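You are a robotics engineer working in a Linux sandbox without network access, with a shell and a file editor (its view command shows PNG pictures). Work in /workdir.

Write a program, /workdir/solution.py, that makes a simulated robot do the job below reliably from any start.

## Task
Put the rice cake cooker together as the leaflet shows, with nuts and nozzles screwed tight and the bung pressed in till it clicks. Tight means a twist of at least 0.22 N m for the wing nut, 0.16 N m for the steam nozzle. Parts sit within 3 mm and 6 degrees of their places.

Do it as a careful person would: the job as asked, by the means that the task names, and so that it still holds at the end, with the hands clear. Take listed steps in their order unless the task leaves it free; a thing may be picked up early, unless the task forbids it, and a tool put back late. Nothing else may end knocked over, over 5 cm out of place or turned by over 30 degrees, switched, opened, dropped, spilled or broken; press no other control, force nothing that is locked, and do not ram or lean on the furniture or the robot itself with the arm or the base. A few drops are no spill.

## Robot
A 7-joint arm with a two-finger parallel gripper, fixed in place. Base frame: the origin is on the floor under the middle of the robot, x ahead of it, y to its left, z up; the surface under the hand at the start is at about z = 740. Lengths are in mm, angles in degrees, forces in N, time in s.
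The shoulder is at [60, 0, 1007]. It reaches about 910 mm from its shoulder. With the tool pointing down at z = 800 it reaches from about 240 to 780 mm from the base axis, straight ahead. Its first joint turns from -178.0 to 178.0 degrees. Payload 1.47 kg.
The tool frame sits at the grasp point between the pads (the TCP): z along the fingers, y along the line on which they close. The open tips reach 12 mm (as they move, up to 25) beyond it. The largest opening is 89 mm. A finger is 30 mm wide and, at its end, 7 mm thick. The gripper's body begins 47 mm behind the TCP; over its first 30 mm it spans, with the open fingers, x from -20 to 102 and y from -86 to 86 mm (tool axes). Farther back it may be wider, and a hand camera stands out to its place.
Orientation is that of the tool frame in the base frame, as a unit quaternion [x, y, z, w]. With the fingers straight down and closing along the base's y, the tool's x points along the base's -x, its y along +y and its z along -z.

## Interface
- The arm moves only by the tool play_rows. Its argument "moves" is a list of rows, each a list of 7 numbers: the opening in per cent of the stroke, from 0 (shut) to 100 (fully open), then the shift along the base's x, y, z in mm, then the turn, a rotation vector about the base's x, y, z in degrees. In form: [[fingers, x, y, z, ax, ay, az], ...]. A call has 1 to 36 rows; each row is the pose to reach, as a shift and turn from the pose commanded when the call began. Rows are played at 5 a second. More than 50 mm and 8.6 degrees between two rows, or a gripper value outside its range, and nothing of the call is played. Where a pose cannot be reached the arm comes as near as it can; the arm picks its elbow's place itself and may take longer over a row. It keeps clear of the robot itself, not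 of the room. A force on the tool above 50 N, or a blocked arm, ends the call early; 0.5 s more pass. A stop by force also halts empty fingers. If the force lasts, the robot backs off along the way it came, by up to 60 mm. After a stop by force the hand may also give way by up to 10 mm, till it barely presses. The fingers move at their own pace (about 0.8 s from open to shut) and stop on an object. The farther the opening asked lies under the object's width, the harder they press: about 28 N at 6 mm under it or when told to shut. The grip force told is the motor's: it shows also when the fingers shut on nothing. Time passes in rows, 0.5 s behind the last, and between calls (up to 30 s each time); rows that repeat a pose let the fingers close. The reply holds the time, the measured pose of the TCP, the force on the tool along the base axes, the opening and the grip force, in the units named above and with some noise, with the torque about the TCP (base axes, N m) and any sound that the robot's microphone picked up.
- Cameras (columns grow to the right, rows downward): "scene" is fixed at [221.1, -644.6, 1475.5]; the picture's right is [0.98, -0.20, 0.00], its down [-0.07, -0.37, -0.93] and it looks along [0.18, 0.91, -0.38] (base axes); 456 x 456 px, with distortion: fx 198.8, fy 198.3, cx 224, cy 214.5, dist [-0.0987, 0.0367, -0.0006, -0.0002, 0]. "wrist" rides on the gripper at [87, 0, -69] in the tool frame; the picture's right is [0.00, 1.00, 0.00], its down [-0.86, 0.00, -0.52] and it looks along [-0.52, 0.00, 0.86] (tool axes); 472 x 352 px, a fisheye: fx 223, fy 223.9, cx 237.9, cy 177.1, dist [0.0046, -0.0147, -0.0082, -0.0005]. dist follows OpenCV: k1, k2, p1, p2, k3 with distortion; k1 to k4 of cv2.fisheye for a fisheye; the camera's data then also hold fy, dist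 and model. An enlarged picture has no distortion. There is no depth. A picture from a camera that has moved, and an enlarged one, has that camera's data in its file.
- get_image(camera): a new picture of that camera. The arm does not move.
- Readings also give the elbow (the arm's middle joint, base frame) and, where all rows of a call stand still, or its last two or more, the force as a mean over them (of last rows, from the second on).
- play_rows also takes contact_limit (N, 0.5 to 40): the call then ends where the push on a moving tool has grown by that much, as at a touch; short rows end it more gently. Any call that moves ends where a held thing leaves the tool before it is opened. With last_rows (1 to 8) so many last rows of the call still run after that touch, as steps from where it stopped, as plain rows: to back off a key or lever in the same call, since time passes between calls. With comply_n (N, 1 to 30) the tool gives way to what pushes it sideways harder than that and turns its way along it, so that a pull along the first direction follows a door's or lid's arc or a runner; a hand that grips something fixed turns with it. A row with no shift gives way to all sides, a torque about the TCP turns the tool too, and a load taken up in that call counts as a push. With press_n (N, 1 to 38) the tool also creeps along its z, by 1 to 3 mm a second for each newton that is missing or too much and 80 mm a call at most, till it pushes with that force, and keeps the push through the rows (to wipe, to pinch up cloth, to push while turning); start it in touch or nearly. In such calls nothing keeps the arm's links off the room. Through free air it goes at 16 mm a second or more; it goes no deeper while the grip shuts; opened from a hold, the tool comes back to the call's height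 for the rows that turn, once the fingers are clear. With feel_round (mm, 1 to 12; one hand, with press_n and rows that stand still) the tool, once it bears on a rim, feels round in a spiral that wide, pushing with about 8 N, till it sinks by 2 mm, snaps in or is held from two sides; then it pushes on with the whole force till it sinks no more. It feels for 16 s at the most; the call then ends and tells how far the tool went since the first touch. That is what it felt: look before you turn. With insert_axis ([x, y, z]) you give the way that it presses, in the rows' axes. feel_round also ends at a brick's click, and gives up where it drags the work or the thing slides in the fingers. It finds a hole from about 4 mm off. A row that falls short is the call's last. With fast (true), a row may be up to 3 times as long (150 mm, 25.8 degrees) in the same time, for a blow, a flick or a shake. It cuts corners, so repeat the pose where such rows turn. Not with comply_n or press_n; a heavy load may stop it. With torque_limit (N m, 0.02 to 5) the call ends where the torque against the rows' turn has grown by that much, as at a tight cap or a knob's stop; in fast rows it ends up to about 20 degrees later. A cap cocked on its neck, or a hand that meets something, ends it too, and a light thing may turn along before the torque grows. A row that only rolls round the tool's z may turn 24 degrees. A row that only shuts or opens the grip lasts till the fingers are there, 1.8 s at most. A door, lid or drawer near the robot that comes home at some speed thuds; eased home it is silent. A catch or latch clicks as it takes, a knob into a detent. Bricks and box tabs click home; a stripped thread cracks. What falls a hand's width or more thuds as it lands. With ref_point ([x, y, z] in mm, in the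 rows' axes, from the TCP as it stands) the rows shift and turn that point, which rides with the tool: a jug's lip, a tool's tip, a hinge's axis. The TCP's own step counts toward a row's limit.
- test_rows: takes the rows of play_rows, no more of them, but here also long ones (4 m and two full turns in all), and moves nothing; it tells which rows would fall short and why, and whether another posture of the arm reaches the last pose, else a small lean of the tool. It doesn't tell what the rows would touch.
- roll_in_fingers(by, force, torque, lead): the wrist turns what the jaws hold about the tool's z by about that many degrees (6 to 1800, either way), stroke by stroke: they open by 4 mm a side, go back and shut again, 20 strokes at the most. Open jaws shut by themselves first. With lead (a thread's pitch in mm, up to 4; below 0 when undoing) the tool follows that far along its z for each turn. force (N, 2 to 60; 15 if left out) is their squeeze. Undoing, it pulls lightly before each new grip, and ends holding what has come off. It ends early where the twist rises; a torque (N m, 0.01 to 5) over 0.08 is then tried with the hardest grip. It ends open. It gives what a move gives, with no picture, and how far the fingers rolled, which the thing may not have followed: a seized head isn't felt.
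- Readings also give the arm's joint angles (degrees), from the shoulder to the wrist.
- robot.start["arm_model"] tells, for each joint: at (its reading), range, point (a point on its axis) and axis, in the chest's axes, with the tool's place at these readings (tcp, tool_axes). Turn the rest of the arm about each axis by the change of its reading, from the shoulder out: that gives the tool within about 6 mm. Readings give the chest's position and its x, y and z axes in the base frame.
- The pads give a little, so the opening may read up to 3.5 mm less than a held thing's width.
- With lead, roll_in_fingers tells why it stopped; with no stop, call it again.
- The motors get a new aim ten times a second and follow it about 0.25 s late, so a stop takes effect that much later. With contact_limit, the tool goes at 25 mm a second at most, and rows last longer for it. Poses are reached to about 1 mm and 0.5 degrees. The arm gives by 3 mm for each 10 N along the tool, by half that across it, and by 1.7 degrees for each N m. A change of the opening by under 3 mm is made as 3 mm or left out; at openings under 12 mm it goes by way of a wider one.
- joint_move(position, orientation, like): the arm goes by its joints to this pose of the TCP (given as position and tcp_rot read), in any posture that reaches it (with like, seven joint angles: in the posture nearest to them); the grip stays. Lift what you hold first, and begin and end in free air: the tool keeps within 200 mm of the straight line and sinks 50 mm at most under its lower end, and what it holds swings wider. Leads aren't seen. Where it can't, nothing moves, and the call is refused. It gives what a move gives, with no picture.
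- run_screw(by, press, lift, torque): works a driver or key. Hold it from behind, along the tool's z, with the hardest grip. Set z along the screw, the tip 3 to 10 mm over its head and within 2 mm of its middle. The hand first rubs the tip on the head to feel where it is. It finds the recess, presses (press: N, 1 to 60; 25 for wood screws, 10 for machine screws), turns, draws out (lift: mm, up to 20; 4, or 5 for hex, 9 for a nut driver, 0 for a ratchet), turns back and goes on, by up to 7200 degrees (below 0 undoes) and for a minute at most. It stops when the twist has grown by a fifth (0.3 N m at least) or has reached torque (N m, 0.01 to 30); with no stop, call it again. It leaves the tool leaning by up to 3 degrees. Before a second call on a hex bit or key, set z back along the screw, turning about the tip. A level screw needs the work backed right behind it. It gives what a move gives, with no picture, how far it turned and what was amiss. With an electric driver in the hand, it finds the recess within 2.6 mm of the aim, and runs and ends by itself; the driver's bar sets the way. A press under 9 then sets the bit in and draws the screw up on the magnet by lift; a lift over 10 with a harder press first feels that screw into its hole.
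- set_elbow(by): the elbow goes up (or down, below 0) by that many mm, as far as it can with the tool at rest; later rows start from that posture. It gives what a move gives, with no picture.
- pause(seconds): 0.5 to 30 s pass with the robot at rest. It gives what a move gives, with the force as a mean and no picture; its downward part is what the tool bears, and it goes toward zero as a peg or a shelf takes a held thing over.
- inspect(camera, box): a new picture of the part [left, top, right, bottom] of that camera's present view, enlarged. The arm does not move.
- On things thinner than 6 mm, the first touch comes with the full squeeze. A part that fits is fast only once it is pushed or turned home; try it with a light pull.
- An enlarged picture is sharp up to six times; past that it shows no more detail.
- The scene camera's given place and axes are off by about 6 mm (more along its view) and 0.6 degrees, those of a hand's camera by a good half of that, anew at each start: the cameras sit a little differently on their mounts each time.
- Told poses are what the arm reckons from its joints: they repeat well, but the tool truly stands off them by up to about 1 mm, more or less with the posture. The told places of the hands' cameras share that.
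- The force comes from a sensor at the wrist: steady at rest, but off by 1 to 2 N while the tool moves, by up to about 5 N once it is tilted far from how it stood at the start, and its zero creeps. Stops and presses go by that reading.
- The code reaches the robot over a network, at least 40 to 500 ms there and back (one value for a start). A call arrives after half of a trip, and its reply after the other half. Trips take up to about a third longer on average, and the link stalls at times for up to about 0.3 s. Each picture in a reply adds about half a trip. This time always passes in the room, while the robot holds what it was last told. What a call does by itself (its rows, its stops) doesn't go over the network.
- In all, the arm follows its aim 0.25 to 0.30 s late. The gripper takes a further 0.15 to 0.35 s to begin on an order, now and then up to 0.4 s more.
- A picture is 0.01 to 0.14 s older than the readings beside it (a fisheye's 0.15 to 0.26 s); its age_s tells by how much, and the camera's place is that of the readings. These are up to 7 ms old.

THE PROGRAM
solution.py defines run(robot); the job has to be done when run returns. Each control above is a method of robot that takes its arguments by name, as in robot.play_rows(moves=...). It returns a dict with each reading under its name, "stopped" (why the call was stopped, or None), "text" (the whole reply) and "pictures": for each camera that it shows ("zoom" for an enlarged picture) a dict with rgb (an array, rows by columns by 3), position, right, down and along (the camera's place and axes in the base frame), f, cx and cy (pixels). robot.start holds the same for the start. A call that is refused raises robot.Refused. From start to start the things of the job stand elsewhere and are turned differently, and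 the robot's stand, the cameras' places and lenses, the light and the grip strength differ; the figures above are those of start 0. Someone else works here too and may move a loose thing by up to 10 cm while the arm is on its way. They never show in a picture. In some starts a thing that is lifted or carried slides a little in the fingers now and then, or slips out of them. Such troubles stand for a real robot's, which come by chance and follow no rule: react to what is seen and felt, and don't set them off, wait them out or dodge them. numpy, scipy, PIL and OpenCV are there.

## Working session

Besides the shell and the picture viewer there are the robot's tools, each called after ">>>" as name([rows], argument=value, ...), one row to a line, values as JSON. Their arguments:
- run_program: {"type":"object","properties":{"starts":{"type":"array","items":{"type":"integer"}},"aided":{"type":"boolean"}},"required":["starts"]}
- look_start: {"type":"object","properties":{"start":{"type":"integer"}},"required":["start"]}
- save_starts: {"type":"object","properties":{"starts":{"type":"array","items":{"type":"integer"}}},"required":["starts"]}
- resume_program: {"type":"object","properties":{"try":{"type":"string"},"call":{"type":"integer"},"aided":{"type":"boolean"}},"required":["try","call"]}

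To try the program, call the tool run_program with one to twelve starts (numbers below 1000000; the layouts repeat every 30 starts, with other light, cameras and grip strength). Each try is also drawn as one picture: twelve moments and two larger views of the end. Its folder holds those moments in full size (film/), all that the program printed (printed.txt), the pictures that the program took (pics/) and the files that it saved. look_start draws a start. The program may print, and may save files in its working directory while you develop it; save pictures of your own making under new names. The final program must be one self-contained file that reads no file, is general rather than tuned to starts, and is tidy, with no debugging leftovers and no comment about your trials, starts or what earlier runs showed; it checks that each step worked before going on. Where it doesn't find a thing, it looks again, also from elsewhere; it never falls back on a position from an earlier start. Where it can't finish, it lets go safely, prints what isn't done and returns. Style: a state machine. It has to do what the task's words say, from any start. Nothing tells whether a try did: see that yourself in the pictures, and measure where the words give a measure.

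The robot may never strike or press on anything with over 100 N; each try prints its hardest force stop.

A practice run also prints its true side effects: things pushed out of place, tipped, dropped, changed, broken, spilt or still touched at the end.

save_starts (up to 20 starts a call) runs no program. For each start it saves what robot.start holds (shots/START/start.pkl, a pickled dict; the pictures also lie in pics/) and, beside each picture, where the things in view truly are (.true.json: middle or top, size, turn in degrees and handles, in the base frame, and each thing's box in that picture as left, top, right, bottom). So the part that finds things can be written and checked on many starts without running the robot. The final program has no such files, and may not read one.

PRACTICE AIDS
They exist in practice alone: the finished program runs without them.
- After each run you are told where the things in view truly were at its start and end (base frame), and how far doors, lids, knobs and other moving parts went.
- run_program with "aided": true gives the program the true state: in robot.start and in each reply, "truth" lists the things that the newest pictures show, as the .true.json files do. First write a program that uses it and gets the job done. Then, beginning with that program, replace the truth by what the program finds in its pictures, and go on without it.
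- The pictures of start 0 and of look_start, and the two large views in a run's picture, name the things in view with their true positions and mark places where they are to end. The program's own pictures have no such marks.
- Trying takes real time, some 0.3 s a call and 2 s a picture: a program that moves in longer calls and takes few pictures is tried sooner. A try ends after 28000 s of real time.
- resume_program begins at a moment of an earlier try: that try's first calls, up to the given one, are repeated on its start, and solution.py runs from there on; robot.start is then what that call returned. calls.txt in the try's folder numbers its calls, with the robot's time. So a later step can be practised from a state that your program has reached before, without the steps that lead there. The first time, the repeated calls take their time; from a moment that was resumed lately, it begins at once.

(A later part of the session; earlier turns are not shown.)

```bash
cd /workdir; cat src/e_plan.py
```

```text
# ---------------------------------------------------------------- what is where, and where the arm can go

class Seat:
    """Where a part belongs in the drum's frame, and the part once it is there."""

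    def __init__(self, kind, x, y, z):
        self.kind, self.place, self.thing = kind, np.array([x, y, z], float), None
        self.done, self.tight, self.reseats = False, False, 0


class Scene:
    """The loose parts, the drum with its seats in the leaflet's order, the leaflet and the table."""

    def __init__(self, kinematics):
        self.kinematics = kinematics
        self.loose, self.drum, self.leaflet, self.top = [], None, None, None
        self.seats = [Seat(PLATE, 0, 0, 5), Seat(RING, 0, 0, 100), Seat(LID, 0, 0, 108),
                      *(Seat(NUT, *at, 112) for at in STUDS), *(Seat(NOZZLE, *at, 131) for at in SPIGOTS),
                      Seat(BUNG, *FILLER, 88), *(Seat(TUBE, *at, 145) for at in SPIGOTS)]

    @property
    def cooker(self):
        return [self.drum] * (self.drum is not None) + [seat.thing for seat in self.seats if seat.thing]

    @property
    def card(self):
        return [self.leaflet] * (self.leaflet is not None)

    def next_seat(self):
        """The first seat that isn't done, or None. Both nuts go on before either is tightened."""
        seats = [seat for seat in self.seats if not seat.done]
        if seats and seats[0].kind is NUT:
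            return min((seat for seat in seats if seat.kind is NUT), key=lambda seat: (seat.thing is not None, seat.tight))
        return seats[0] if seats else None

    def missing(self):
        """How many parts of each kind are not on the cooker."""
        return {kind: sum(seat.kind is kind and not seat.thing for seat in self.seats) for kind in SEARCH_ORDER}

    def move_cooker(self, move):
        for thing in self.cooker:
            thing.pose = move @ thing.pose

    def seat_pose(self, seat, spin=0.0):
        return self.drum.pose @ shift(seat.place) @ turn(Z, spin)

    def things(self, but=()):
        return [thing for thing in self.cooker + self.loose if thing not in but]

    def backdrop(self, but=()):
        """All that is not bare table in a picture, but for these things."""
        return self.things(but) + [Floor(self.top)] + self.card

    def room(self, but=()):
        return Room(self, self.things(but))


class Room:
    """A fixed set of obstacles against which poses and ways of the arm are tried."""
    COLUMN = (*SHOULDER[:2], 75, 0, 1100)

    def __init__(self, scene, things):
        self.leaflet, self.kinematics = scene.leaflet, scene.kinematics
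        self.posts = np.vstack([self.COLUMN, *(thing.posts() for thing in things)])

    def distances(self, points, skip=0):
        low, high, posts = points.min(0) - 120, points.max(0) + 120, self.posts[skip:]
        posts = posts[(posts[:, 4] > low[2]) & ((posts[:, :2] + posts[:, 2:3] > low[:2]) &
                                                (posts[:, :2] - posts[:, 2:3] < high[:2])).all(1)]
        aside = np.hypot(points[:, :1] - posts[:, 0], points[:, 1:2] - posts[:, 1]) - posts[:, 2]
        gaps = np.maximum(aside, points[:, 2:] - posts[:, 4]).min(axis=1, initial=120)
        return gaps if self.leaflet is None else np.minimum(gaps, self.leaflet.distances(points) - 12)

    def gap(self, tool, opening, load=None):
        """The least distance from the hand, and from points that ride with it, to any obstacle."""
        hand = hand_points(opening)
        points = apply(tool, hand if load is None else np.vstack([hand, load]))
        return min(self.distances(points).min(), apply(tool, hand[hand[:, 2] < -40])[:, 2].min() - TABLE)

    def arm_gap(self, joints):
        tool, points, _ = self.kinematics.forward(joints)
        centres = np.vstack([np.linspace(points[3], points[5], 6), apply(tool, [Z * -170, Z * -205, Z * -240])])
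        return min(self.distances(centres, skip=1).min(), centres[:, 2].min() - TABLE) - 52

    def gap_along(self, poses, opening, load=None):
        """The least gap on straight lines through the poses; below 0 if one of them is out of reach."""
        gap = min(self.gap(shift((place_of(b) - place_of(a)) * share) @ a, opening, load)
                  for a, b in zip(poses, poses[1:] + poses[-1:]) for share in (0, 0.5))
        for pose in (poses[0], poses[-1]) if gap > 0 else ():
            outward = heading(azimuth_of(place_of(pose)))
            joints = self.kinematics.solve(shift(outward * 4) @ pose)
            gap = -1 if joints is None else min(gap, self.arm_gap(joints))
        return gap

    def route(self, joints, goal, opening, load=None):
        """Joint angles to pass on a free way from these ones to the goal."""
        start, end = self.kinematics.forward(joints)[0], self.kinematics.solve(goal)
        if end is None:
            raise Trouble("a pose is out of reach")

        def gap(step):
            tool = self.kinematics.forward(step)[0]
            lowest = apply(tool, np.vstack([Z * 25] if load is None else [Z * 25, load]))[:, 2].min()
            return min(self.gap(tool, opening, load), self.arm_gap(step), lowest - TABLE)

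        def raised(pose, height):
            outward = heading(azimuth_of(place_of(pose))) * np.sign(400 - flat(place_of(pose) - SHOULDER))
            options = (self.kinematics.solve(shift(Z * height + outward * aside) @ pose) for aside in range(0, 240, 20))
            return list(itertools.islice((option for option in options if option is not None), 1 if height else 0))

        def legs(a, b):
            """Splits a swing that bulges far from the straight line."""
            ends = [place_of(self.kinematics.forward(step)[0]) for step in (a, (a + b) / 2, b)]
            bulge = ends[1] - (ends[0] + ends[2]) / 2
            straight = np.linalg.norm(bulge) < 150 and ends[1][2] > min(ends[0][2], ends[2][2]) - 25
            return [b] if straight else legs(a, (a + b) / 2) + legs((a + b) / 2, b)

        wanted, best = min(25, gap(joints) - 1, gap(end) - 1), (-np.inf, None)
        for up, down in ((0, 0), (70, 0), (0, 70), (70, 70), (150, 70), (70, 150), (150, 150), (240, 240)):
            stops = [joints, *raised(start, up), *raised(goal, down), end]
            least = min(gap(step) for a, b in zip(stops, stops[1:]) for step in joint_steps(a, b))
            best = max(best, (least, stops), key=first)
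            if least >= wanted:
                break
        if best[0] < min(wanted, 5):
            raise Trouble("there is no free way for the arm")
        return [stop for a, b in zip(best[1], best[1][1:]) for stop in legs(a, b)]


# ---------------------------------------------------------------- grasps

# For an upright part: the width between the pads, the opening on the way in, the height of the fingers' ends.
GRIPS = {PLATE: (19.5, 44, 73), RING: (15.3, 30, 1.5), LID: (21.6, 40, 12), NUT: (3.9, 24, 12.5),
         NOZZLE: (26, 37, 4), BUNG: (25.5, 40, 15), TUBE: (30, 46, 80)}
# For a lying part: pairs of points for the pads, as (across, along) its axis. The first pair lies straight across.
HOLDS = {NUT: [((-19.7, 15.7), (19.7, 15.7)), ((-8.5, 0), (17, 22.5)), ((8.5, 0), (-17, 22.5))],
         NOZZLE: [((-13, 7), (13, 7)), ((0, -1), (0, 40))], BUNG: [((-13, 19.5), (13, 19.5)), ((0, 0), (0, 30))],
         TUBE: [((-15, 90), (15, 90)), ((-15.5, 55), (15.5, 55))]}
# For standing it up: the tool's leans, each with how far beyond that hold the fingers' lowest point goes.
STAND_UP = {NUT: [(-12, 9), (0, 4.5)], NOZZLE: [(-18, 19), (-10, 19)], BUNG: [(-18, 10.5)], TUBE: [(-18, 14)]}
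STAND_UP_ROLLED_NUT, STAND_UP_TIPPED_NUT = [(0, 4.5)], [(-26, 6), (-12, 9)]
LEANS = (0, 12, -12, 24, -24, 36, 44)


class Grasp:
    """A way to hold a part: the tool's pose in the part's frame, the widths, and how the hand comes in."""

    def __init__(self, thing, tool, width, opening, cost=0.0):
        self.kind, self.on_part = thing.kind, inverse(thing.pose) @ tool
        self.width, self.opening, self.cost, self.slanted = width, opening, cost, False
        self.widths = max(width - 4, width / 2), width + 2.5

    @property
    def load(self):
        return apply(inverse(self.on_part), self.kind.points)

    def follow(self, thing, seen):
        """Goes along with the part's shift and turn on the table, but not with its roll."""
        move = shift(seen.middle - thing.middle) @ turn_about(thing.middle, Z, seen.yaw - thing.yaw)
        self.on_part = inverse(seen.pose) @ move @ thing.pose @ self.on_part

    def way_in(self, tool):
        """The hover, a pose with the fingers just over the part, and the tool's pose itself."""
        ends = apply(tool, hand_points(self.opening))[:, 2].min()
        near = shift(Z * (apply(tool, self.load)[:, 2].max() + 8 - ends)) @ tool
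        return [near @ shift(Z * -55) if self.slanted else shift(Z * 55) @ near, near, tool]


def pinch(point, camera_side, lean, width, inset=None):
    """The tool's pose with its fingers' ends down to point. A lean over 0 raises the camera.

    The plumb line through point crosses the ends inset mm from their lower corner.
    """
    inset = 15 - 10 * min(1, abs(lean) / 20) if inset is None else inset
    pad = np.array([-np.sign(lean) * (15 - inset), 0, finger_reach(width)])
    return tool_pose(point + Z * inset * abs(np.sin(np.radians(lean))), camera_side, lean, camera_side) @ shift(-pad)


def upright_grasps(thing, leans):
    width, opening, height = GRIPS[thing.kind]
    outward = azimuth_of(thing.middle)
    sides = thing.yaw + np.array([0, 180]) if thing.kind is NUT else outward + np.arange(0, 360, 15)
    for side, lean in itertools.product(sides + 90 * (thing.kind is NUT), leans):
        for wall in (-90, 90) if thing.kind is RING else (0,):
            point = place_of(thing.pose) + Z * height + (heading(side + wall) * 77.5 if wall else 0)
            cost = abs(lean) / 2 + (lean < 0) * 3 + abs(wrap(side - outward)) / 60
            if thing.kind is LID:
                cost += abs(wrap(side - thing.yaw, 180)) / 15
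            yield Grasp(thing, pinch(point, side, lean, width), width, opening, cost)


def lying_holds(thing, pairs):
    """For each pair of points on a lying part: the spot under their middle, the bearing across them, and their distance."""
    poses = [thing.pose] + [thing.pose @ turn_about(TUBE.middle, Y, 180)] * (thing.kind is TUBE)
    for pose, pair in itertools.product(poses, np.array(pairs)):
        (across, along), (run, rise) = pair.mean(0), np.subtract(*pair[::-1])
        if thing.tilt < 170:
            tops = [bearing(pose[:3, 2])]
        else:
            tops = azimuth_of(thing.middle) + np.arange(0, 360, 45) if not rise else []
        for top in tops:
            spot = apply(pose, Z * along) * (1, 1, 0) + heading(top - 90) * across + Z * (TABLE + 0.5)
            yield spot, top + bearing((run, rise)), float(np.hypot(run, rise))


def stand_up_grasps(thing):
    """Grasps from over the upper end of a lying part, after which a lean of the tool stands it up."""
    ways = STAND_UP[thing.kind]
    if thing.kind is NUT:
        ways = STAND_UP_TIPPED_NUT if thing.tilt > 105 else STAND_UP_ROLLED_NUT if thing.rolled else ways
    for spot, side, width in lying_holds(thing, HOLDS[thing.kind][:1]):
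        for rank, (lean, beyond) in enumerate(ways):
            yield Grasp(thing, pinch(spot + heading(side) * beyond, side, lean, width, 0), width, width + 12, 4 * rank)


def shifting_grasps(thing):
    """Grasps that only serve to carry a part to another place on the table; skew jaws turn it as they shut."""
    if thing.tilt < 45:
        yield from upright_grasps(thing, LEANS)
        return
    for rank, (spot, side, width) in enumerate(lying_holds(thing, HOLDS[thing.kind])):
        for flip, lean, skew in itertools.product((0, 180), LEANS, (0, 18, -18, 36, -36)):
            awkward = bool(rank) != bool(thing.rolled and lean)
            grasp = Grasp(thing, pinch(spot, side + flip + skew, lean, width), width, round(width + 12 + abs(skew) / 2),
                          abs(lean) / 8 + 5 * awkward + 10 * bool(skew) + abs(skew) / 4)
            grasp.widths = 12, grasp.opening - 3
            yield grasp


def feasible(scene, thing, grasps):
    """Those of the grasps that can be made, the best first."""
    room, found = scene.room([thing]), []
    needed = min(3, room.distances(apply(thing.pose, thing.kind.points)).min() - 1)
    for grasp in sorted(grasps, key=lambda grasp: grasp.cost):
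        if len(found) > 5 and grasp.cost - 8 > found[5].cost:
            break
        tool = thing.pose @ grasp.on_part
        for grasp.slanted in (True, False) if tool[2, 2] > -0.99 else (False,):
            way = grasp.way_in(tool)
            gap = room.gap_along(way, grasp.opening)
            if gap > 3 and min(room.distances(apply(pose, grasp.load)).min() for pose in way) > needed:
                grasp.cost -= min(gap, 24) / 3
                found.append(grasp)
                break
    return sorted(found, key=lambda grasp: grasp.cost)


# ---------------------------------------------------------------- plans

class Plan:
    """A part to take and where it goes: to its seat with a spin, or by a goal of the tool to a rest on the table."""

    def __init__(self, thing, grasp, spin=None, goal=None, rest=None):
        self.thing, self.grasp, self.spin, self.goal, self.rest = thing, grasp, spin, goal, rest


# How high over its seat a part's foot is clear of what it goes on.
ENTRY = {PLATE: 114, RING: 19, LID: 11, NUT: 7, NOZZLE: 7, BUNG: 11, TUBE: 26}


def seat_way(scene, seat, grasp, spin):
    """The hover over a seat, a pose just short of entering, and the tool's pose with the part seated."""
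    tool = scene.seat_pose(seat, spin) @ grasp.on_part
    hovers = [shift(Z * (ENTRY[seat.kind] + height)) @ tool for height in (45, 30, 18, 8)]
    reachable = [pose for pose in hovers if scene.kinematics.solve(shift(heading(azimuth_of(place_of(pose))) * 4) @ pose) is not None]
    return [(reachable + hovers)[0], shift(Z * (ENTRY[seat.kind] + 4)) @ tool, tool]


def seat_spin(scene, seat, thing, grasp):
    """How to turn the part on its seat so that the hand has room to work, or None."""
    room = scene.room([thing, *(other for other in scene.cooker if other.kind not in (NUT, BUNG, TUBE))])
    outward = azimuth_of(place_of(scene.seat_pose(seat))) - scene.drum.yaw
    camera_side = bearing(grasp.on_part[:3, 0])
    if seat.kind is LID:
        sides = [camera_side, camera_side + 180]
    elif seat.kind in (NUT, NOZZLE):
        sides = [outward + 90]
    else:
        sides = outward + np.arange(0, 360, 30) if seat.kind in (PLATE, RING) else [0, 180]
    for side in sorted(sides, key=lambda side: abs(wrap(side - outward))):
        way = seat_way(scene, seat, grasp, side - camera_side)
        if room.gap_along(way, grasp.opening) > 3 and min(room.distances(apply(pose, grasp.load)).min() for pose in way[:2]) > 0:
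            return side - camera_side
    return None


def ready(scene, thing):
    """Whether the part could be taken for its next step from where it rests."""
    return bool(feasible(scene, thing, upright_grasps(thing, (0,)) if thing.tilt < 45 else stand_up_grasps(thing)))


def free_spots(scene, thing, room):
    """Places on bare table for the thing, the roomiest first."""
    border = cv2.distanceTransform(scene.top, cv2.DIST_L2, 5) * TABLE_GRID.cell
    spots = np.array([polar(azimuth, radius, TABLE) for azimuth in range(-150, 151, 4) for radius in range(380, 690, 30)])
    cells = np.round(TABLE_GRID.cells(spots)).astype(int).clip(0, np.array(TABLE_GRID.size) - 1)
    size = np.linalg.norm(thing.kind.points[:, :2], axis=1).max()
    spots = spots[border[cells[:, 1], cells[:, 0]] > size + 60]
    gaps = np.array([room.distances(spot[None])[0] for spot in spots]) - size
    merit = np.minimum(gaps, 100) - np.linalg.norm(spots - thing.middle, axis=1) / 25
    return [spots[k] for k in np.argsort(-merit) if gaps[k] > (45 if size < 30 else 8)]


def set_down(scene, thing, grasp, stand_up=False, away_from=None):
    """A plan that sets the thing down on free table, ready for its next step, or None."""
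    room, held = scene.room([thing]), thing.pose @ grasp.on_part
    middle, before = apply(inverse(grasp.on_part), thing.kind.middle), thing.pose
    for spot in free_spots(scene, thing, room):
        if flat(spot - thing.middle) < 60 and not stand_up or away_from is not None and flat(spot - away_from.middle) < 180:
            continue
        outward = azimuth_of(spot)
        if stand_up:
            lean = 72 if thing.kind is TUBE else 62
            tools = [tool_pose(spot, outward + side, lean, outward + side) for side in (0, 25, -25)]
        else:
            tools = [turn(Z, outward + side - bearing(held[:3, 0])) @ held for side in (0, 50, -50, 100, -100, 150, -150)]
        for tool in tools:
            lowest = apply(tool, np.vstack([grasp.load, hand_points(grasp.width)]))[:, 2].min()
            tool = shift((spot - apply(tool, middle)) * (1, 1, 0) + Z * (TABLE - lowest)) @ tool
            if room.gap_along([shift(Z * 80) @ tool, tool], grasp.opening + 4) < (6 if stand_up else 12):
                continue
            rest = tool @ inverse(grasp.on_part)
            thing.pose = rest = thing.kind.resting(spot, bearing(rest[:3, 1]) - 90) if stand_up else rest
            good = ready(scene, thing)
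            thing.pose = before
            if good:
                return Plan(thing, grasp, goal=tool, rest=rest)
    return None


def transfers(scene, things, away_from=None):
    """Plans that stand one of the things up, and then plans that shift one."""
    for stand_up, thing in itertools.product((True, False), things):
        if thing.tilt > 45 or not stand_up:
            for grasp in feasible(scene, thing, stand_up_grasps(thing) if stand_up else shifting_grasps(thing))[:3]:
                plan = set_down(scene, thing, grasp, stand_up, away_from)
                if plan:
                    yield plan


def plans(scene, seat):
    """All ways on toward filling the seat, the most direct first; the last ones clear neighbours away."""
    things = [thing for thing in scene.loose if thing.kind is seat.kind]
    leans = (0,) if seat.kind in (NUT, NOZZLE, BUNG) else LEANS if seat.kind is LID else LEANS[:5]
    for lean, thing in itertools.product(leans, things):
        for grasp in feasible(scene, thing, upright_grasps(thing, [lean]))[:4] if thing.tilt < 45 else ():
            spin = seat_spin(scene, seat, thing, grasp)
            if spin is not None:
                yield Plan(thing, grasp, spin)
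    yield from transfers(scene, things)
    pairs = [(thing, other) for thing in things for other in scene.loose
             if other is not thing and other.kind.radius < 60 and flat(other.middle - thing.middle) < 170]

    def merit(pair):
        scene.loose.remove(pair[1])
        freed = bool(feasible(scene, pair[0], shifting_grasps(pair[0])))
        scene.loose.append(pair[1])
        return not freed, flat(pair[1].middle - pair[0].middle)

    for thing, other in sorted(pairs, key=merit):
        yield from transfers(scene, [other], thing)


def pull_needed(scene):
    """The shift of the cooker that brings all its seats within reach of the upright tool."""
    farthest = max(flat(place_of(scene.seat_pose(seat)) - SHOULDER) for seat in scene.seats)
    return heading(azimuth_of(scene.drum.middle)) * (697 - farthest) * (farthest > 704)


def view_pose(scene, target, side, lean=0, distance=230):
    """A pose from which the camera looks at the target from that side of the outward way, or None."""
    room, outward = scene.room(), azimuth_of(target)
    for farther, more in sorted(itertools.product((0, 40, 80, 120), (0, 10, 20, 30, -10)), key=lambda pair: pair[0] + 3 * abs(pair[1])):
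        pose = tool_pose(target, outward + side, lean + more, outward) @ shift(-CAMERA_PLACE - (distance + farther) * CAMERA_AXIS)
        if room.gap_along([pose], 40) > 30:
            return pose
    return None
```

```bash
cd /workdir; cat src/f_job.py
```

```text
# ---------------------------------------------------------------- the job

# The heights over its seat between which a part's foot may first meet what it goes on.
TOUCH = {PLATE: (-7, 9), RING: (-3, 6), LID: (-4, 4), NUT: (3, 14), NOZZLE: (1, 13), BUNG: (5, 17), TUBE: (-6, 5)}
# The parts that are only laid on, and by how much shift and turn they may seem to be off their seats.
LAID_ON = {PLATE: (3, 3), RING: (1.6, 2), LID: (2.2, 2), TUBE: (3.5, 4)}
NUT_TWIST, NOZZLE_TWIST = 0.33, 0.25
PITCH = {NUT: 1.25, NOZZLE: 1.5}
MOST_TROUBLES, MOST_PLANS = 8, 40


class Job:
    """The state machine. Each state is a method that returns the next one, or None at the end."""

    def __init__(self, robot):
        self.arm = Arm(robot)
        self.scene = Scene(self.arm.kinematics)
        self.seat = self.plan = self.held = None
        self.pictures, self.doubtful, self.way_out = [], [], []
        self.calibrated, self.surveys, self.sweeps = False, 0, 0
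        self.troubles = self.plans = self.passed_over = self.tries = 0

    def run(self, state):
        while state:
            try:
                state = state()
            except (Trouble, self.arm.robot.Refused) as trouble:
                print(f"Trouble in {state.__name__}: {trouble}")
                self.troubles += 1
                state = self.recover if self.troubles <= MOST_TROUBLES else self.give_up

    # ---- helpers

    def travel(self, goal):
        """Goes round all obstacles to the goal."""
        load, self.way_out = self.plan.grasp.load if self.held else None, []
        for joints in self.scene.room([self.held]).route(self.arm.joints, goal, round(self.arm.opening), load):
            self.arm.swing(joints)

    def rise(self, height):
        """Lifts the hand straight up, as far as the reach allows."""
        outward = heading(azimuth_of(place_of(self.arm.aim)))
        for share in (1, 0.6, 0.35, 0.2):
            goal = shift(Z * height * share) @ self.arm.aim
            if self.arm.kinematics.solve(shift(outward * 2) @ goal, self.arm.joints) is not None:
                return self.arm.move(goal)

    def back_out(self):
        """Leaves a tight place along the way that led in."""
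        for pose in self.way_out:
            if pose[2, 3] > self.arm.pose[2, 3] + 2:
                self.arm.move(pose, pace=18)

    def view_cooker(self, views):
        drum, pictures = self.scene.drum, []
        tall = any(thing.kind is TUBE for thing in self.scene.cooker)
        for side, lean in views:
            pose = view_pose(self.scene, apply(drum.pose, Z * (185 if tall else 105)), side, lean, 280 if tall or abs(side) > 90 else 230)
            if pose is not None:
                self.travel(pose)
                pictures.append(self.arm.picture(np.vstack([circle(apply(drum.pose, Z * 105), 135, 16),
                                                            *(thing.solids()[0] for thing in self.scene.cooker)])))
        if not pictures:
            raise Trouble("there is no view of the cooker")
        return pictures

    def fit_cooker(self, pictures, reaches=(6, 4, 2.5, 1.5, 1)):
        """Corrects the cooker's pose and returns the share of its edges that were found."""
        others = [thing for thing in self.scene.loose if thing is not self.held]
        if self.held and self.held.kind is not RING:
            others.append(self.in_hand())
        return fit_edges(pictures, self.scene.cooker, others, ON_TABLE, reaches, self.scene.drum.pose.copy(),
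                         calibrate=not self.calibrated)[0]

    def fit_turned_cooker(self, pictures):
        """Fits the cooker from several clockwise turns round the present seat, as tightening may drag it along."""
        scene, fits = self.scene, []
        pivot, before = place_of(scene.seat_pose(self.seat)), scene.drum.pose
        for angle in range(0, -25, -4) if self.seat.kind in PITCH else [0]:
            scene.move_cooker(turn_about(pivot, Z, angle) @ before @ inverse(scene.drum.pose))
            fits.append((self.fit_cooker(pictures), scene.drum.pose))
        share, pose = max(fits, key=first)
        scene.move_cooker(pose @ inverse(scene.drum.pose))
        return share

    def sweep(self):
        """Pictures of the whole table, from other places each time."""
        radius, pictures = (480, 420, 530)[self.surveys % 3], []
        azimuths = np.linspace(-WIDEST_AZIMUTH, WIDEST_AZIMUTH, 7 + self.surveys % 2)
        nearest = np.argmin(np.abs(azimuths - azimuth_of(place_of(self.arm.pose))))
        self.surveys += 1
        self.arm.open(STROKE)
        for half in (azimuths[nearest:], azimuths[:nearest][::-1]):
            for azimuth in half:
                self.travel(tool_pose(polar(azimuth, radius, 1126), azimuth, 31, azimuth))
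                pictures.append(self.arm.picture())
                if pictures[-1].tones["wood"].mean() < 0.2:
                    break
        return pictures

    def find_cooker(self, pictures):
        """Finds the cooker by its topmost disc, then fits it in close views, at first with the camera's mount."""
        scene = self.scene
        discs = [thing for thing in scene.cooker if thing.kind in (RING, LID)]
        kind, foot = (discs[-1].kind, discs[-1].pose[2, 3]) if discs else (DRUM, TABLE)
        score, point = find_disc(pictures, kind, foot, [], scene.top)
        if not self.calibrated:
            if score < 0.5:
                raise Trouble("the drum is not in view")
            scene.drum = Thing(DRUM, DRUM.resting(point))
        elif score > 0.6 and flat(point - scene.drum.middle) > 10:
            scene.move_cooker(shift(point - place_of(scene.drum.pose)))
        self.arm.open(20)
        close = self.view_cooker([(0, 31), (80, 0), (-80, 0), (150, 0)])
        for reaches in ((14, 9, 6), (6, 4, 2.5, 1.5, 1)):
            match_yaw(close, scene.cooker)
            share = self.fit_cooker(close + best_views(pictures, scene.drum.middle + Z * 40, [], 3), reaches)
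        if share < 0.42:
            if not self.calibrated:
                self.arm.lens.mount = np.zeros(6)
            raise Trouble("the cooker's edges are not where they should be")
        self.calibrated = True

    def close_look(self, thing, reach):
        """The part as it is seen from here, or None if it is not about there."""
        size = thing.kind.radius + reach + 6
        picture = self.arm.picture(np.vstack([circle(thing.middle + Z * z, size, 12) for z in (-10, 10)]))
        share, seen = recognise([picture], thing, reach, self.scene.backdrop([thing]))
        return seen if share > (0.55 if thing.kind.radius < 50 else 0.3) else None

    def refind(self, thing, grasp):
        """Corrects a part's pose from close by, and returns whether the grasp still suits it."""
        seen = self.close_look(thing, 16)
        if not seen:
            raise Trouble(f"the {thing.kind.name} is not where it was")
        same = flat(seen.middle - thing.middle) < 7 and abs(wrap(seen.yaw - thing.yaw)) < 12 and abs(seen.tilt - thing.tilt) < 10
        grasp.follow(thing, seen)
        thing.pose = seen.pose
        return same and self.scene.room([thing]).gap_along(grasp.way_in(thing.pose @ grasp.on_part), grasp.opening) > 0.5

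    def in_hand(self):
        return Thing(self.plan.grasp.kind, self.arm.pose @ inverse(self.plan.grasp.on_part))

    def look_in_hand(self):
        """Corrects the grasp for what a big part has slid in the fingers."""
        picture = self.arm.picture(np.vstack(self.in_hand().solids()))
        share, seen = fit_held(picture, self.in_hand())
        if share > 0.4:
            self.plan.grasp.on_part = inverse(seen.pose) @ self.arm.pose

    def foot_height(self):
        """How far the held part's foot is over its seat."""
        return self.in_hand().pose[2, 3] - self.scene.seat_pose(self.seat)[2, 3]

    def mount(self):
        """Notes that the held part is now on the cooker."""
        self.seat.thing, self.held, self.way_out = self.held, None, []
        self.scene.loose.remove(self.seat.thing)
        self.note_spin()

    def unmount(self):
        self.scene.loose.append(self.seat.thing)
        self.seat.thing, self.seat.done = None, False

    def tick_off(self):
        self.seat.done, self.troubles, self.plans = True, 0, 0

    def note_spin(self):
        spin = self.plan.spin if self.seat.kind is LID else self.in_hand().yaw - self.scene.drum.yaw
        self.seat.thing.pose = self.scene.seat_pose(self.seat, spin)

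    def take(self, near, tool, grasp):
        """Feels its way down and grips. For a grip right over the table, the table itself is felt for."""
        open_gap, shut_gap = (apply(tool, hand_points(width))[:, 2].min() - TABLE for width in (grasp.opening, grasp.width))
        deeper = open_gap * (shut_gap < 1)
        self.arm.move(near)
        if self.arm.feel(shift(Z * -(deeper + 2 * bool(deeper))) @ tool, force=3):
            if self.arm.pose[2, 3] > tool[2, 3] - deeper + 3:
                raise Trouble("the fingers met something on the way down")
            self.arm.move(shift(Z * (open_gap - shut_gap + 0.3)) @ self.arm.aim)
        self.arm.shut(*grasp.widths)

    def let_go(self):
        self.arm.open(self.plan.grasp.opening)
        self.rise(60)

    def put_down(self, goal):
        """Sets the held part on the table at that pose of the tool and lifts the open hand."""
        self.travel(shift(Z * 80) @ goal)
        self.way_out = [self.arm.aim]
        self.arm.move(shift(Z * 22) @ goal)
        if not self.arm.feel(shift(Z * -12) @ goal, force=3):
            raise Trouble("the table was not felt")
        self.arm.open(self.plan.grasp.opening + 4)
        self.held.pose, self.held = self.plan.rest, None
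        self.back_out()

    # ---- states: finding things

    def survey(self):
        """Looks over the whole table and finds the cooker afresh."""
        scene, self.sweeps = self.scene, 1
        self.pictures = self.sweep()
        scene.top = table_top(self.pictures)
        scene.leaflet = find_leaflet(self.pictures) or scene.leaflet
        self.find_cooker(self.pictures)
        return self.take_stock

    def take_stock(self):
        scene = self.scene
        scene.top = table_top(self.pictures)
        scene.leaflet = find_leaflet(self.pictures) or scene.leaflet
        scene.loose, self.doubtful = find_loose(self.pictures, scene.missing(), scene.cooker + scene.card, scene.top)
        return self.look_closer

    def look_closer(self):
        """Looks from close by at the candidates that the survey left in doubt."""
        scene = self.scene
        while self.doubtful:
            guess = self.doubtful.pop(0)
            count = scene.missing()[guess.kind]
            poses = (view_pose(scene, guess.middle, side, 10, 130 + 2 * guess.kind.radius) for side in (0, 70, -70, 140, -140))
            for pose in itertools.islice((pose for pose in poses if pose is not None), 2):
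                if is_new(guess, scene.loose, count):
                    self.travel(pose)
                    seen = self.close_look(guess, 25)
                    if seen and is_new(seen, scene.loose, count):
                        scene.loose.append(seen)
                        break
        if len(scene.loose) < sum(scene.missing().values()) and self.sweeps < 2:
            self.pictures += self.sweep()
            self.sweeps += 1
            return self.take_stock
        return self.choose

    def check(self):
        """Looks at the cooker as it now stands, and at the part that was laid on it last."""
        scene, thing = self.scene, self.seat.thing
        self.arm.open(20)
        pictures = self.view_cooker([(60, 0), (-60, 0)])
        if self.fit_turned_cooker(pictures) < 0.42:
            raise Trouble("the cooker's edges are not where they should be")
        if thing and thing.kind in LAID_ON and not self.seat.done:
            share, seen = fit_seated(pictures, thing, scene.things([thing, scene.drum]))
            if share < 0.4:
                self.unmount()
                raise Trouble(f"the {thing.kind.name} is not on its seat")
            if not alike(seen.pose, thing.pose, *LAID_ON[thing.kind]) and self.seat.reseats < 3:
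                thing.pose = seen.pose
                return self.reseat
            self.tick_off()
        return self.choose

    def choose(self):
        """Takes the first seat that isn't done, and the next move toward it."""
        scene = self.scene
        self.seat = scene.next_seat()
        self.plans += 1
        if self.seat is None:
            return self.finish
        if self.plans > MOST_PLANS:
            return self.give_up
        if self.seat.thing:
            return self.check if self.seat.kind in LAID_ON else self.regrip
        pull = pull_needed(scene)
        if self.seat.kind is NUT and pull.any():
            in_the_way = [thing for thing in scene.loose if flat(thing.middle - scene.drum.middle - pull) < 165]
            self.plan = next(transfers(scene, in_the_way, scene.drum), None)
            return self.pick if self.plan else self.pull
        if not any(thing.kind is self.seat.kind for thing in scene.loose):
            raise Trouble(f"no {self.seat.kind.name} was found")
        options = list(itertools.islice(plans(scene, self.seat), 1 + self.passed_over))
        if not options:
            raise Trouble(f"there is no way to take the {self.seat.kind.name}")
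        self.plan = options[-1]
        return self.pick

    # ---- states: moving parts

    def pick(self):
        """Comes in over the part, looks at it twice on the way, grips it and lifts it."""
        thing, grasp = self.plan.thing, self.plan.grasp
        self.arm.open(grasp.opening)
        self.travel(grasp.way_in(thing.pose @ grasp.on_part)[0])
        self.way_out = [self.arm.aim]
        if not self.refind(thing, grasp):
            return self.choose
        self.arm.move(grasp.way_in(thing.pose @ grasp.on_part)[1])
        if not self.refind(thing, grasp):
            self.back_out()
            return self.choose
        hover, near, tool = grasp.way_in(thing.pose @ grasp.on_part)
        self.way_out = [near, hover]
        self.take(near, tool, grasp)
        self.held, self.passed_over = thing, 0
        self.back_out()
        return self.transfer if self.plan.goal is not None else self.carry

    def transfer(self):
        self.put_down(self.plan.goal)
        return self.choose

    def carry(self):
        """Brings the part over its seat, and looks where the cooker is if the part leaves it in view."""
        scene, self.tries = self.scene, 0
        self.travel(seat_way(scene, self.seat, self.plan.grasp, self.plan.spin)[0])
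        self.way_out = [self.arm.aim]
        if self.held.kind not in (PLATE, LID):
            picture = self.arm.picture(circle(apply(scene.drum.pose, Z * 110), 125, 16))
            if self.fit_cooker([picture], (4, 2.5, 1.5, 1)) < 0.3:
                raise Trouble("the cooker is not where it was")
        return self.insert

    def insert(self):
        """Lowers the part until it is felt; each further try is a little to one side."""
        kind = self.seat.kind
        low, high = TOUCH[kind]
        step = 1 if kind is LID else 2
        offsets = [0 * Z, 0 * Z, *circle(0 * Z, step, 5), *circle(0 * Z, 2 * step, 7)]
        if self.tries == len(offsets):
            raise Trouble(f"the {kind.name} does not go onto its seat")
        if kind.radius > 50:
            self.look_in_hand()
        _, near, tool = (shift(offsets[self.tries]) @ pose for pose in seat_way(self.scene, self.seat, self.plan.grasp, self.plan.spin))
        self.tries += 1
        self.arm.move(shift(Z * 4) @ near)
        if self.arm.feel(shift(Z * low) @ tool, force=3, pace=2) and self.foot_height() < high:
            return {NUT: self.start_thread, NOZZLE: self.start_thread, BUNG: self.press}.get(kind, self.release)
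        self.arm.move(shift(Z * 4) @ near)
        return self.insert

    def release(self):
        self.mount()
        self.let_go()
        return self.check

    def reseat(self):
        """Lifts a part that sits askew off its seat, to put it on again."""
        thing, grasp = self.seat.thing, self.plan.grasp
        self.seat.reseats += 1
        grasp.on_part = shift(Z * 3 * (thing.kind is RING)) @ grasp.on_part
        tool = thing.pose @ grasp.on_part
        self.arm.open(grasp.opening)
        self.travel(tool @ shift(Z * -60))
        self.way_out = [tool @ shift(Z * -(ENTRY[thing.kind] + 10))]
        self.take(tool @ shift(Z * -35), tool, grasp)
        self.unmount()
        self.held, self.tries = thing, 0
        self.back_out()
        return self.insert

    def pull(self):
        """Draws the cooker nearer by the middle of its lid."""
        scene = self.scene
        lid = next(thing for thing in scene.cooker if thing.kind is LID)
        grasp = min(upright_grasps(lid, [0]), key=lambda grasp: grasp.cost)
        self.plan, pull = Plan(lid, grasp), pull_needed(scene)
        hover, near, tool = grasp.way_in(lid.pose @ grasp.on_part)
        self.arm.open(grasp.opening)
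        self.travel(hover)
        self.take(near, tool, grasp)
        start = place_of(self.arm.pose)
        self.arm.feel(shift(pull) @ self.arm.aim, force=20)
        scene.move_cooker(shift((place_of(self.arm.pose) - start) * (1, 1, 0)))
        self.let_go()
        return self.check

    # ---- states: fastening

    def start_thread(self):
        """Gives the first half turn, and tries by a light pull whether the thread has taken."""
        arm = self.arm
        arm.screw(place_of(arm.aim @ inverse(self.plan.grasp.on_part)), 180, PITCH[self.seat.kind], torque_limit=0.1)
        turned_on = arm.aim
        if not arm.feel(shift(Z * 4) @ turned_on, force=2.5, pace=0.4):
            arm.move(shift(Z * 6) @ arm.aim)
            arm.screw(place_of(arm.aim), -170, 0)
            return self.insert
        self.mount()
        arm.move(turned_on)
        return self.run_nut if self.seat.kind is NUT else self.roll_nozzle

    def regrip(self):
        """Takes hold of a part that is on the cooker but not yet fast."""
        thing = self.seat.thing
        outward = azimuth_of(thing.middle)
        grasp = min(upright_grasps(thing, [0]), key=lambda grasp: abs(wrap(
            bearing((thing.pose @ grasp.on_part)[:3, 0]) - (outward + 60 if thing.kind is NUT else self.scene.drum.yaw),
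            360 if thing.kind is NUT else 180)) + grasp.cost)
        self.plan = Plan(thing, grasp)
        tool = thing.pose @ grasp.on_part
        self.arm.open(grasp.opening)
        self.travel(shift(Z * 20) @ tool)
        self.take(shift(Z * 20) @ tool, tool, grasp)
        return {NUT: self.tighten_nut if self.seat.tight else self.run_nut, NOZZLE: self.roll_nozzle, BUNG: self.press}[thing.kind]

    def run_nut(self):
        """Runs the nut down by half turns. The first nut stays slack, so that it cannot lever the lid up."""
        nuts = [seat for seat in self.scene.seats if seat.kind is NUT]
        alone = not all(seat.thing for seat in nuts)
        for _ in range(9 if alone else 16):
            if self.arm.joints[6] > -20:
                self.arm.wind_back()
            if self.arm.screw(place_of(self.arm.aim), 180, PITCH[NUT], torque_limit=0.1):
                break
        else:
            if not alone:
                raise Trouble("the wing nut turns and turns")
        if not alone:
            return self.tighten_nut
        self.note_spin()
        self.let_go()
        return self.check

    def tighten_nut(self):
        """Turns on in small steps. Tightening one nut can ease the other, so the first one gets a second round."""
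        twists = []
        while len(twists) < 120:
            if self.arm.joints[6] > 160:
                self.arm.wind_back()
            self.arm.screw(place_of(self.arm.aim), 3, PITCH[NUT])
            twists.append(self.arm.twist)
            if twists[-1] > NUT_TWIST or len(twists) > 3 and min(twists[-4:]) > 0.26:
                break
        else:
            raise Trouble("the wing nut does not get tight")
        self.note_spin()
        self.let_go()
        if any(seat.tight for seat in self.scene.seats if seat is not self.seat):
            self.tick_off()
        self.seat.tight = True
        return self.check

    def roll_nozzle(self):
        arm = self.arm
        arm.held_width = None
        arm.read(arm.robot.roll_in_fingers(by=400, force=60, torque=NOZZLE_TWIST, lead=PITCH[NOZZLE]))
        for _ in range(2):
            stopped = arm.read(arm.robot.roll_in_fingers(by=1440, force=60, torque=NOZZLE_TWIST, lead=PITCH[NOZZLE]))
            if stopped and "torque asked" in stopped:
                break
        else:
            raise Trouble("the steam nozzle does not get tight")
        self.let_go()
        self.tick_off()
        return self.check

    def press(self):
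        """Presses the bung in, harder and harder, until it clicks."""
        arm = self.arm
        for force in (8, 14, 18, 21, 24, 27, 30):
            arm.play([arm.row()] * 8, press_n=force, comply_n=2)
            if arm.reply.get("heard"):
                break
        heard = arm.reply.get("heard")
        arm.play([arm.row()] * 8, press_n=2)
        if self.held:
            self.mount()
        self.let_go()
        if not heard:
            raise Trouble("the bung did not click")
        self.tick_off()
        return self.check

    # ---- states: ending and mending

    def recover(self):
        """Puts down what is held, clears the hand and looks again."""
        self.passed_over = self.troubles // 2
        if self.held and self.arm.held_width:
            self.back_out()
            thing, grasp = self.held, self.plan.grasp
            self.plan = set_down(self.scene, thing, grasp) or Plan(thing, grasp, goal=thing.pose @ grasp.on_part, rest=thing.pose)
            self.put_down(self.plan.goal)
            return self.survey
        self.held = None
        self.arm.open(max(self.arm.opening + 8, self.plan.grasp.opening if self.plan else 0))
        if self.way_out:
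            self.back_out()
        else:
            self.rise(70)
        return self.survey

    def give_up(self):
        try:
            self.recover()
        except (Trouble, self.arm.robot.Refused) as trouble:
            print(f"The hand could not be cleared: {trouble}")
        print("Not done:", ", ".join(seat.kind.name for seat in self.scene.seats if not seat.done))

    def finish(self):
        print("The cooker is together.")


def run(robot):
    job = Job(robot)
    job.run(job.survey)
```

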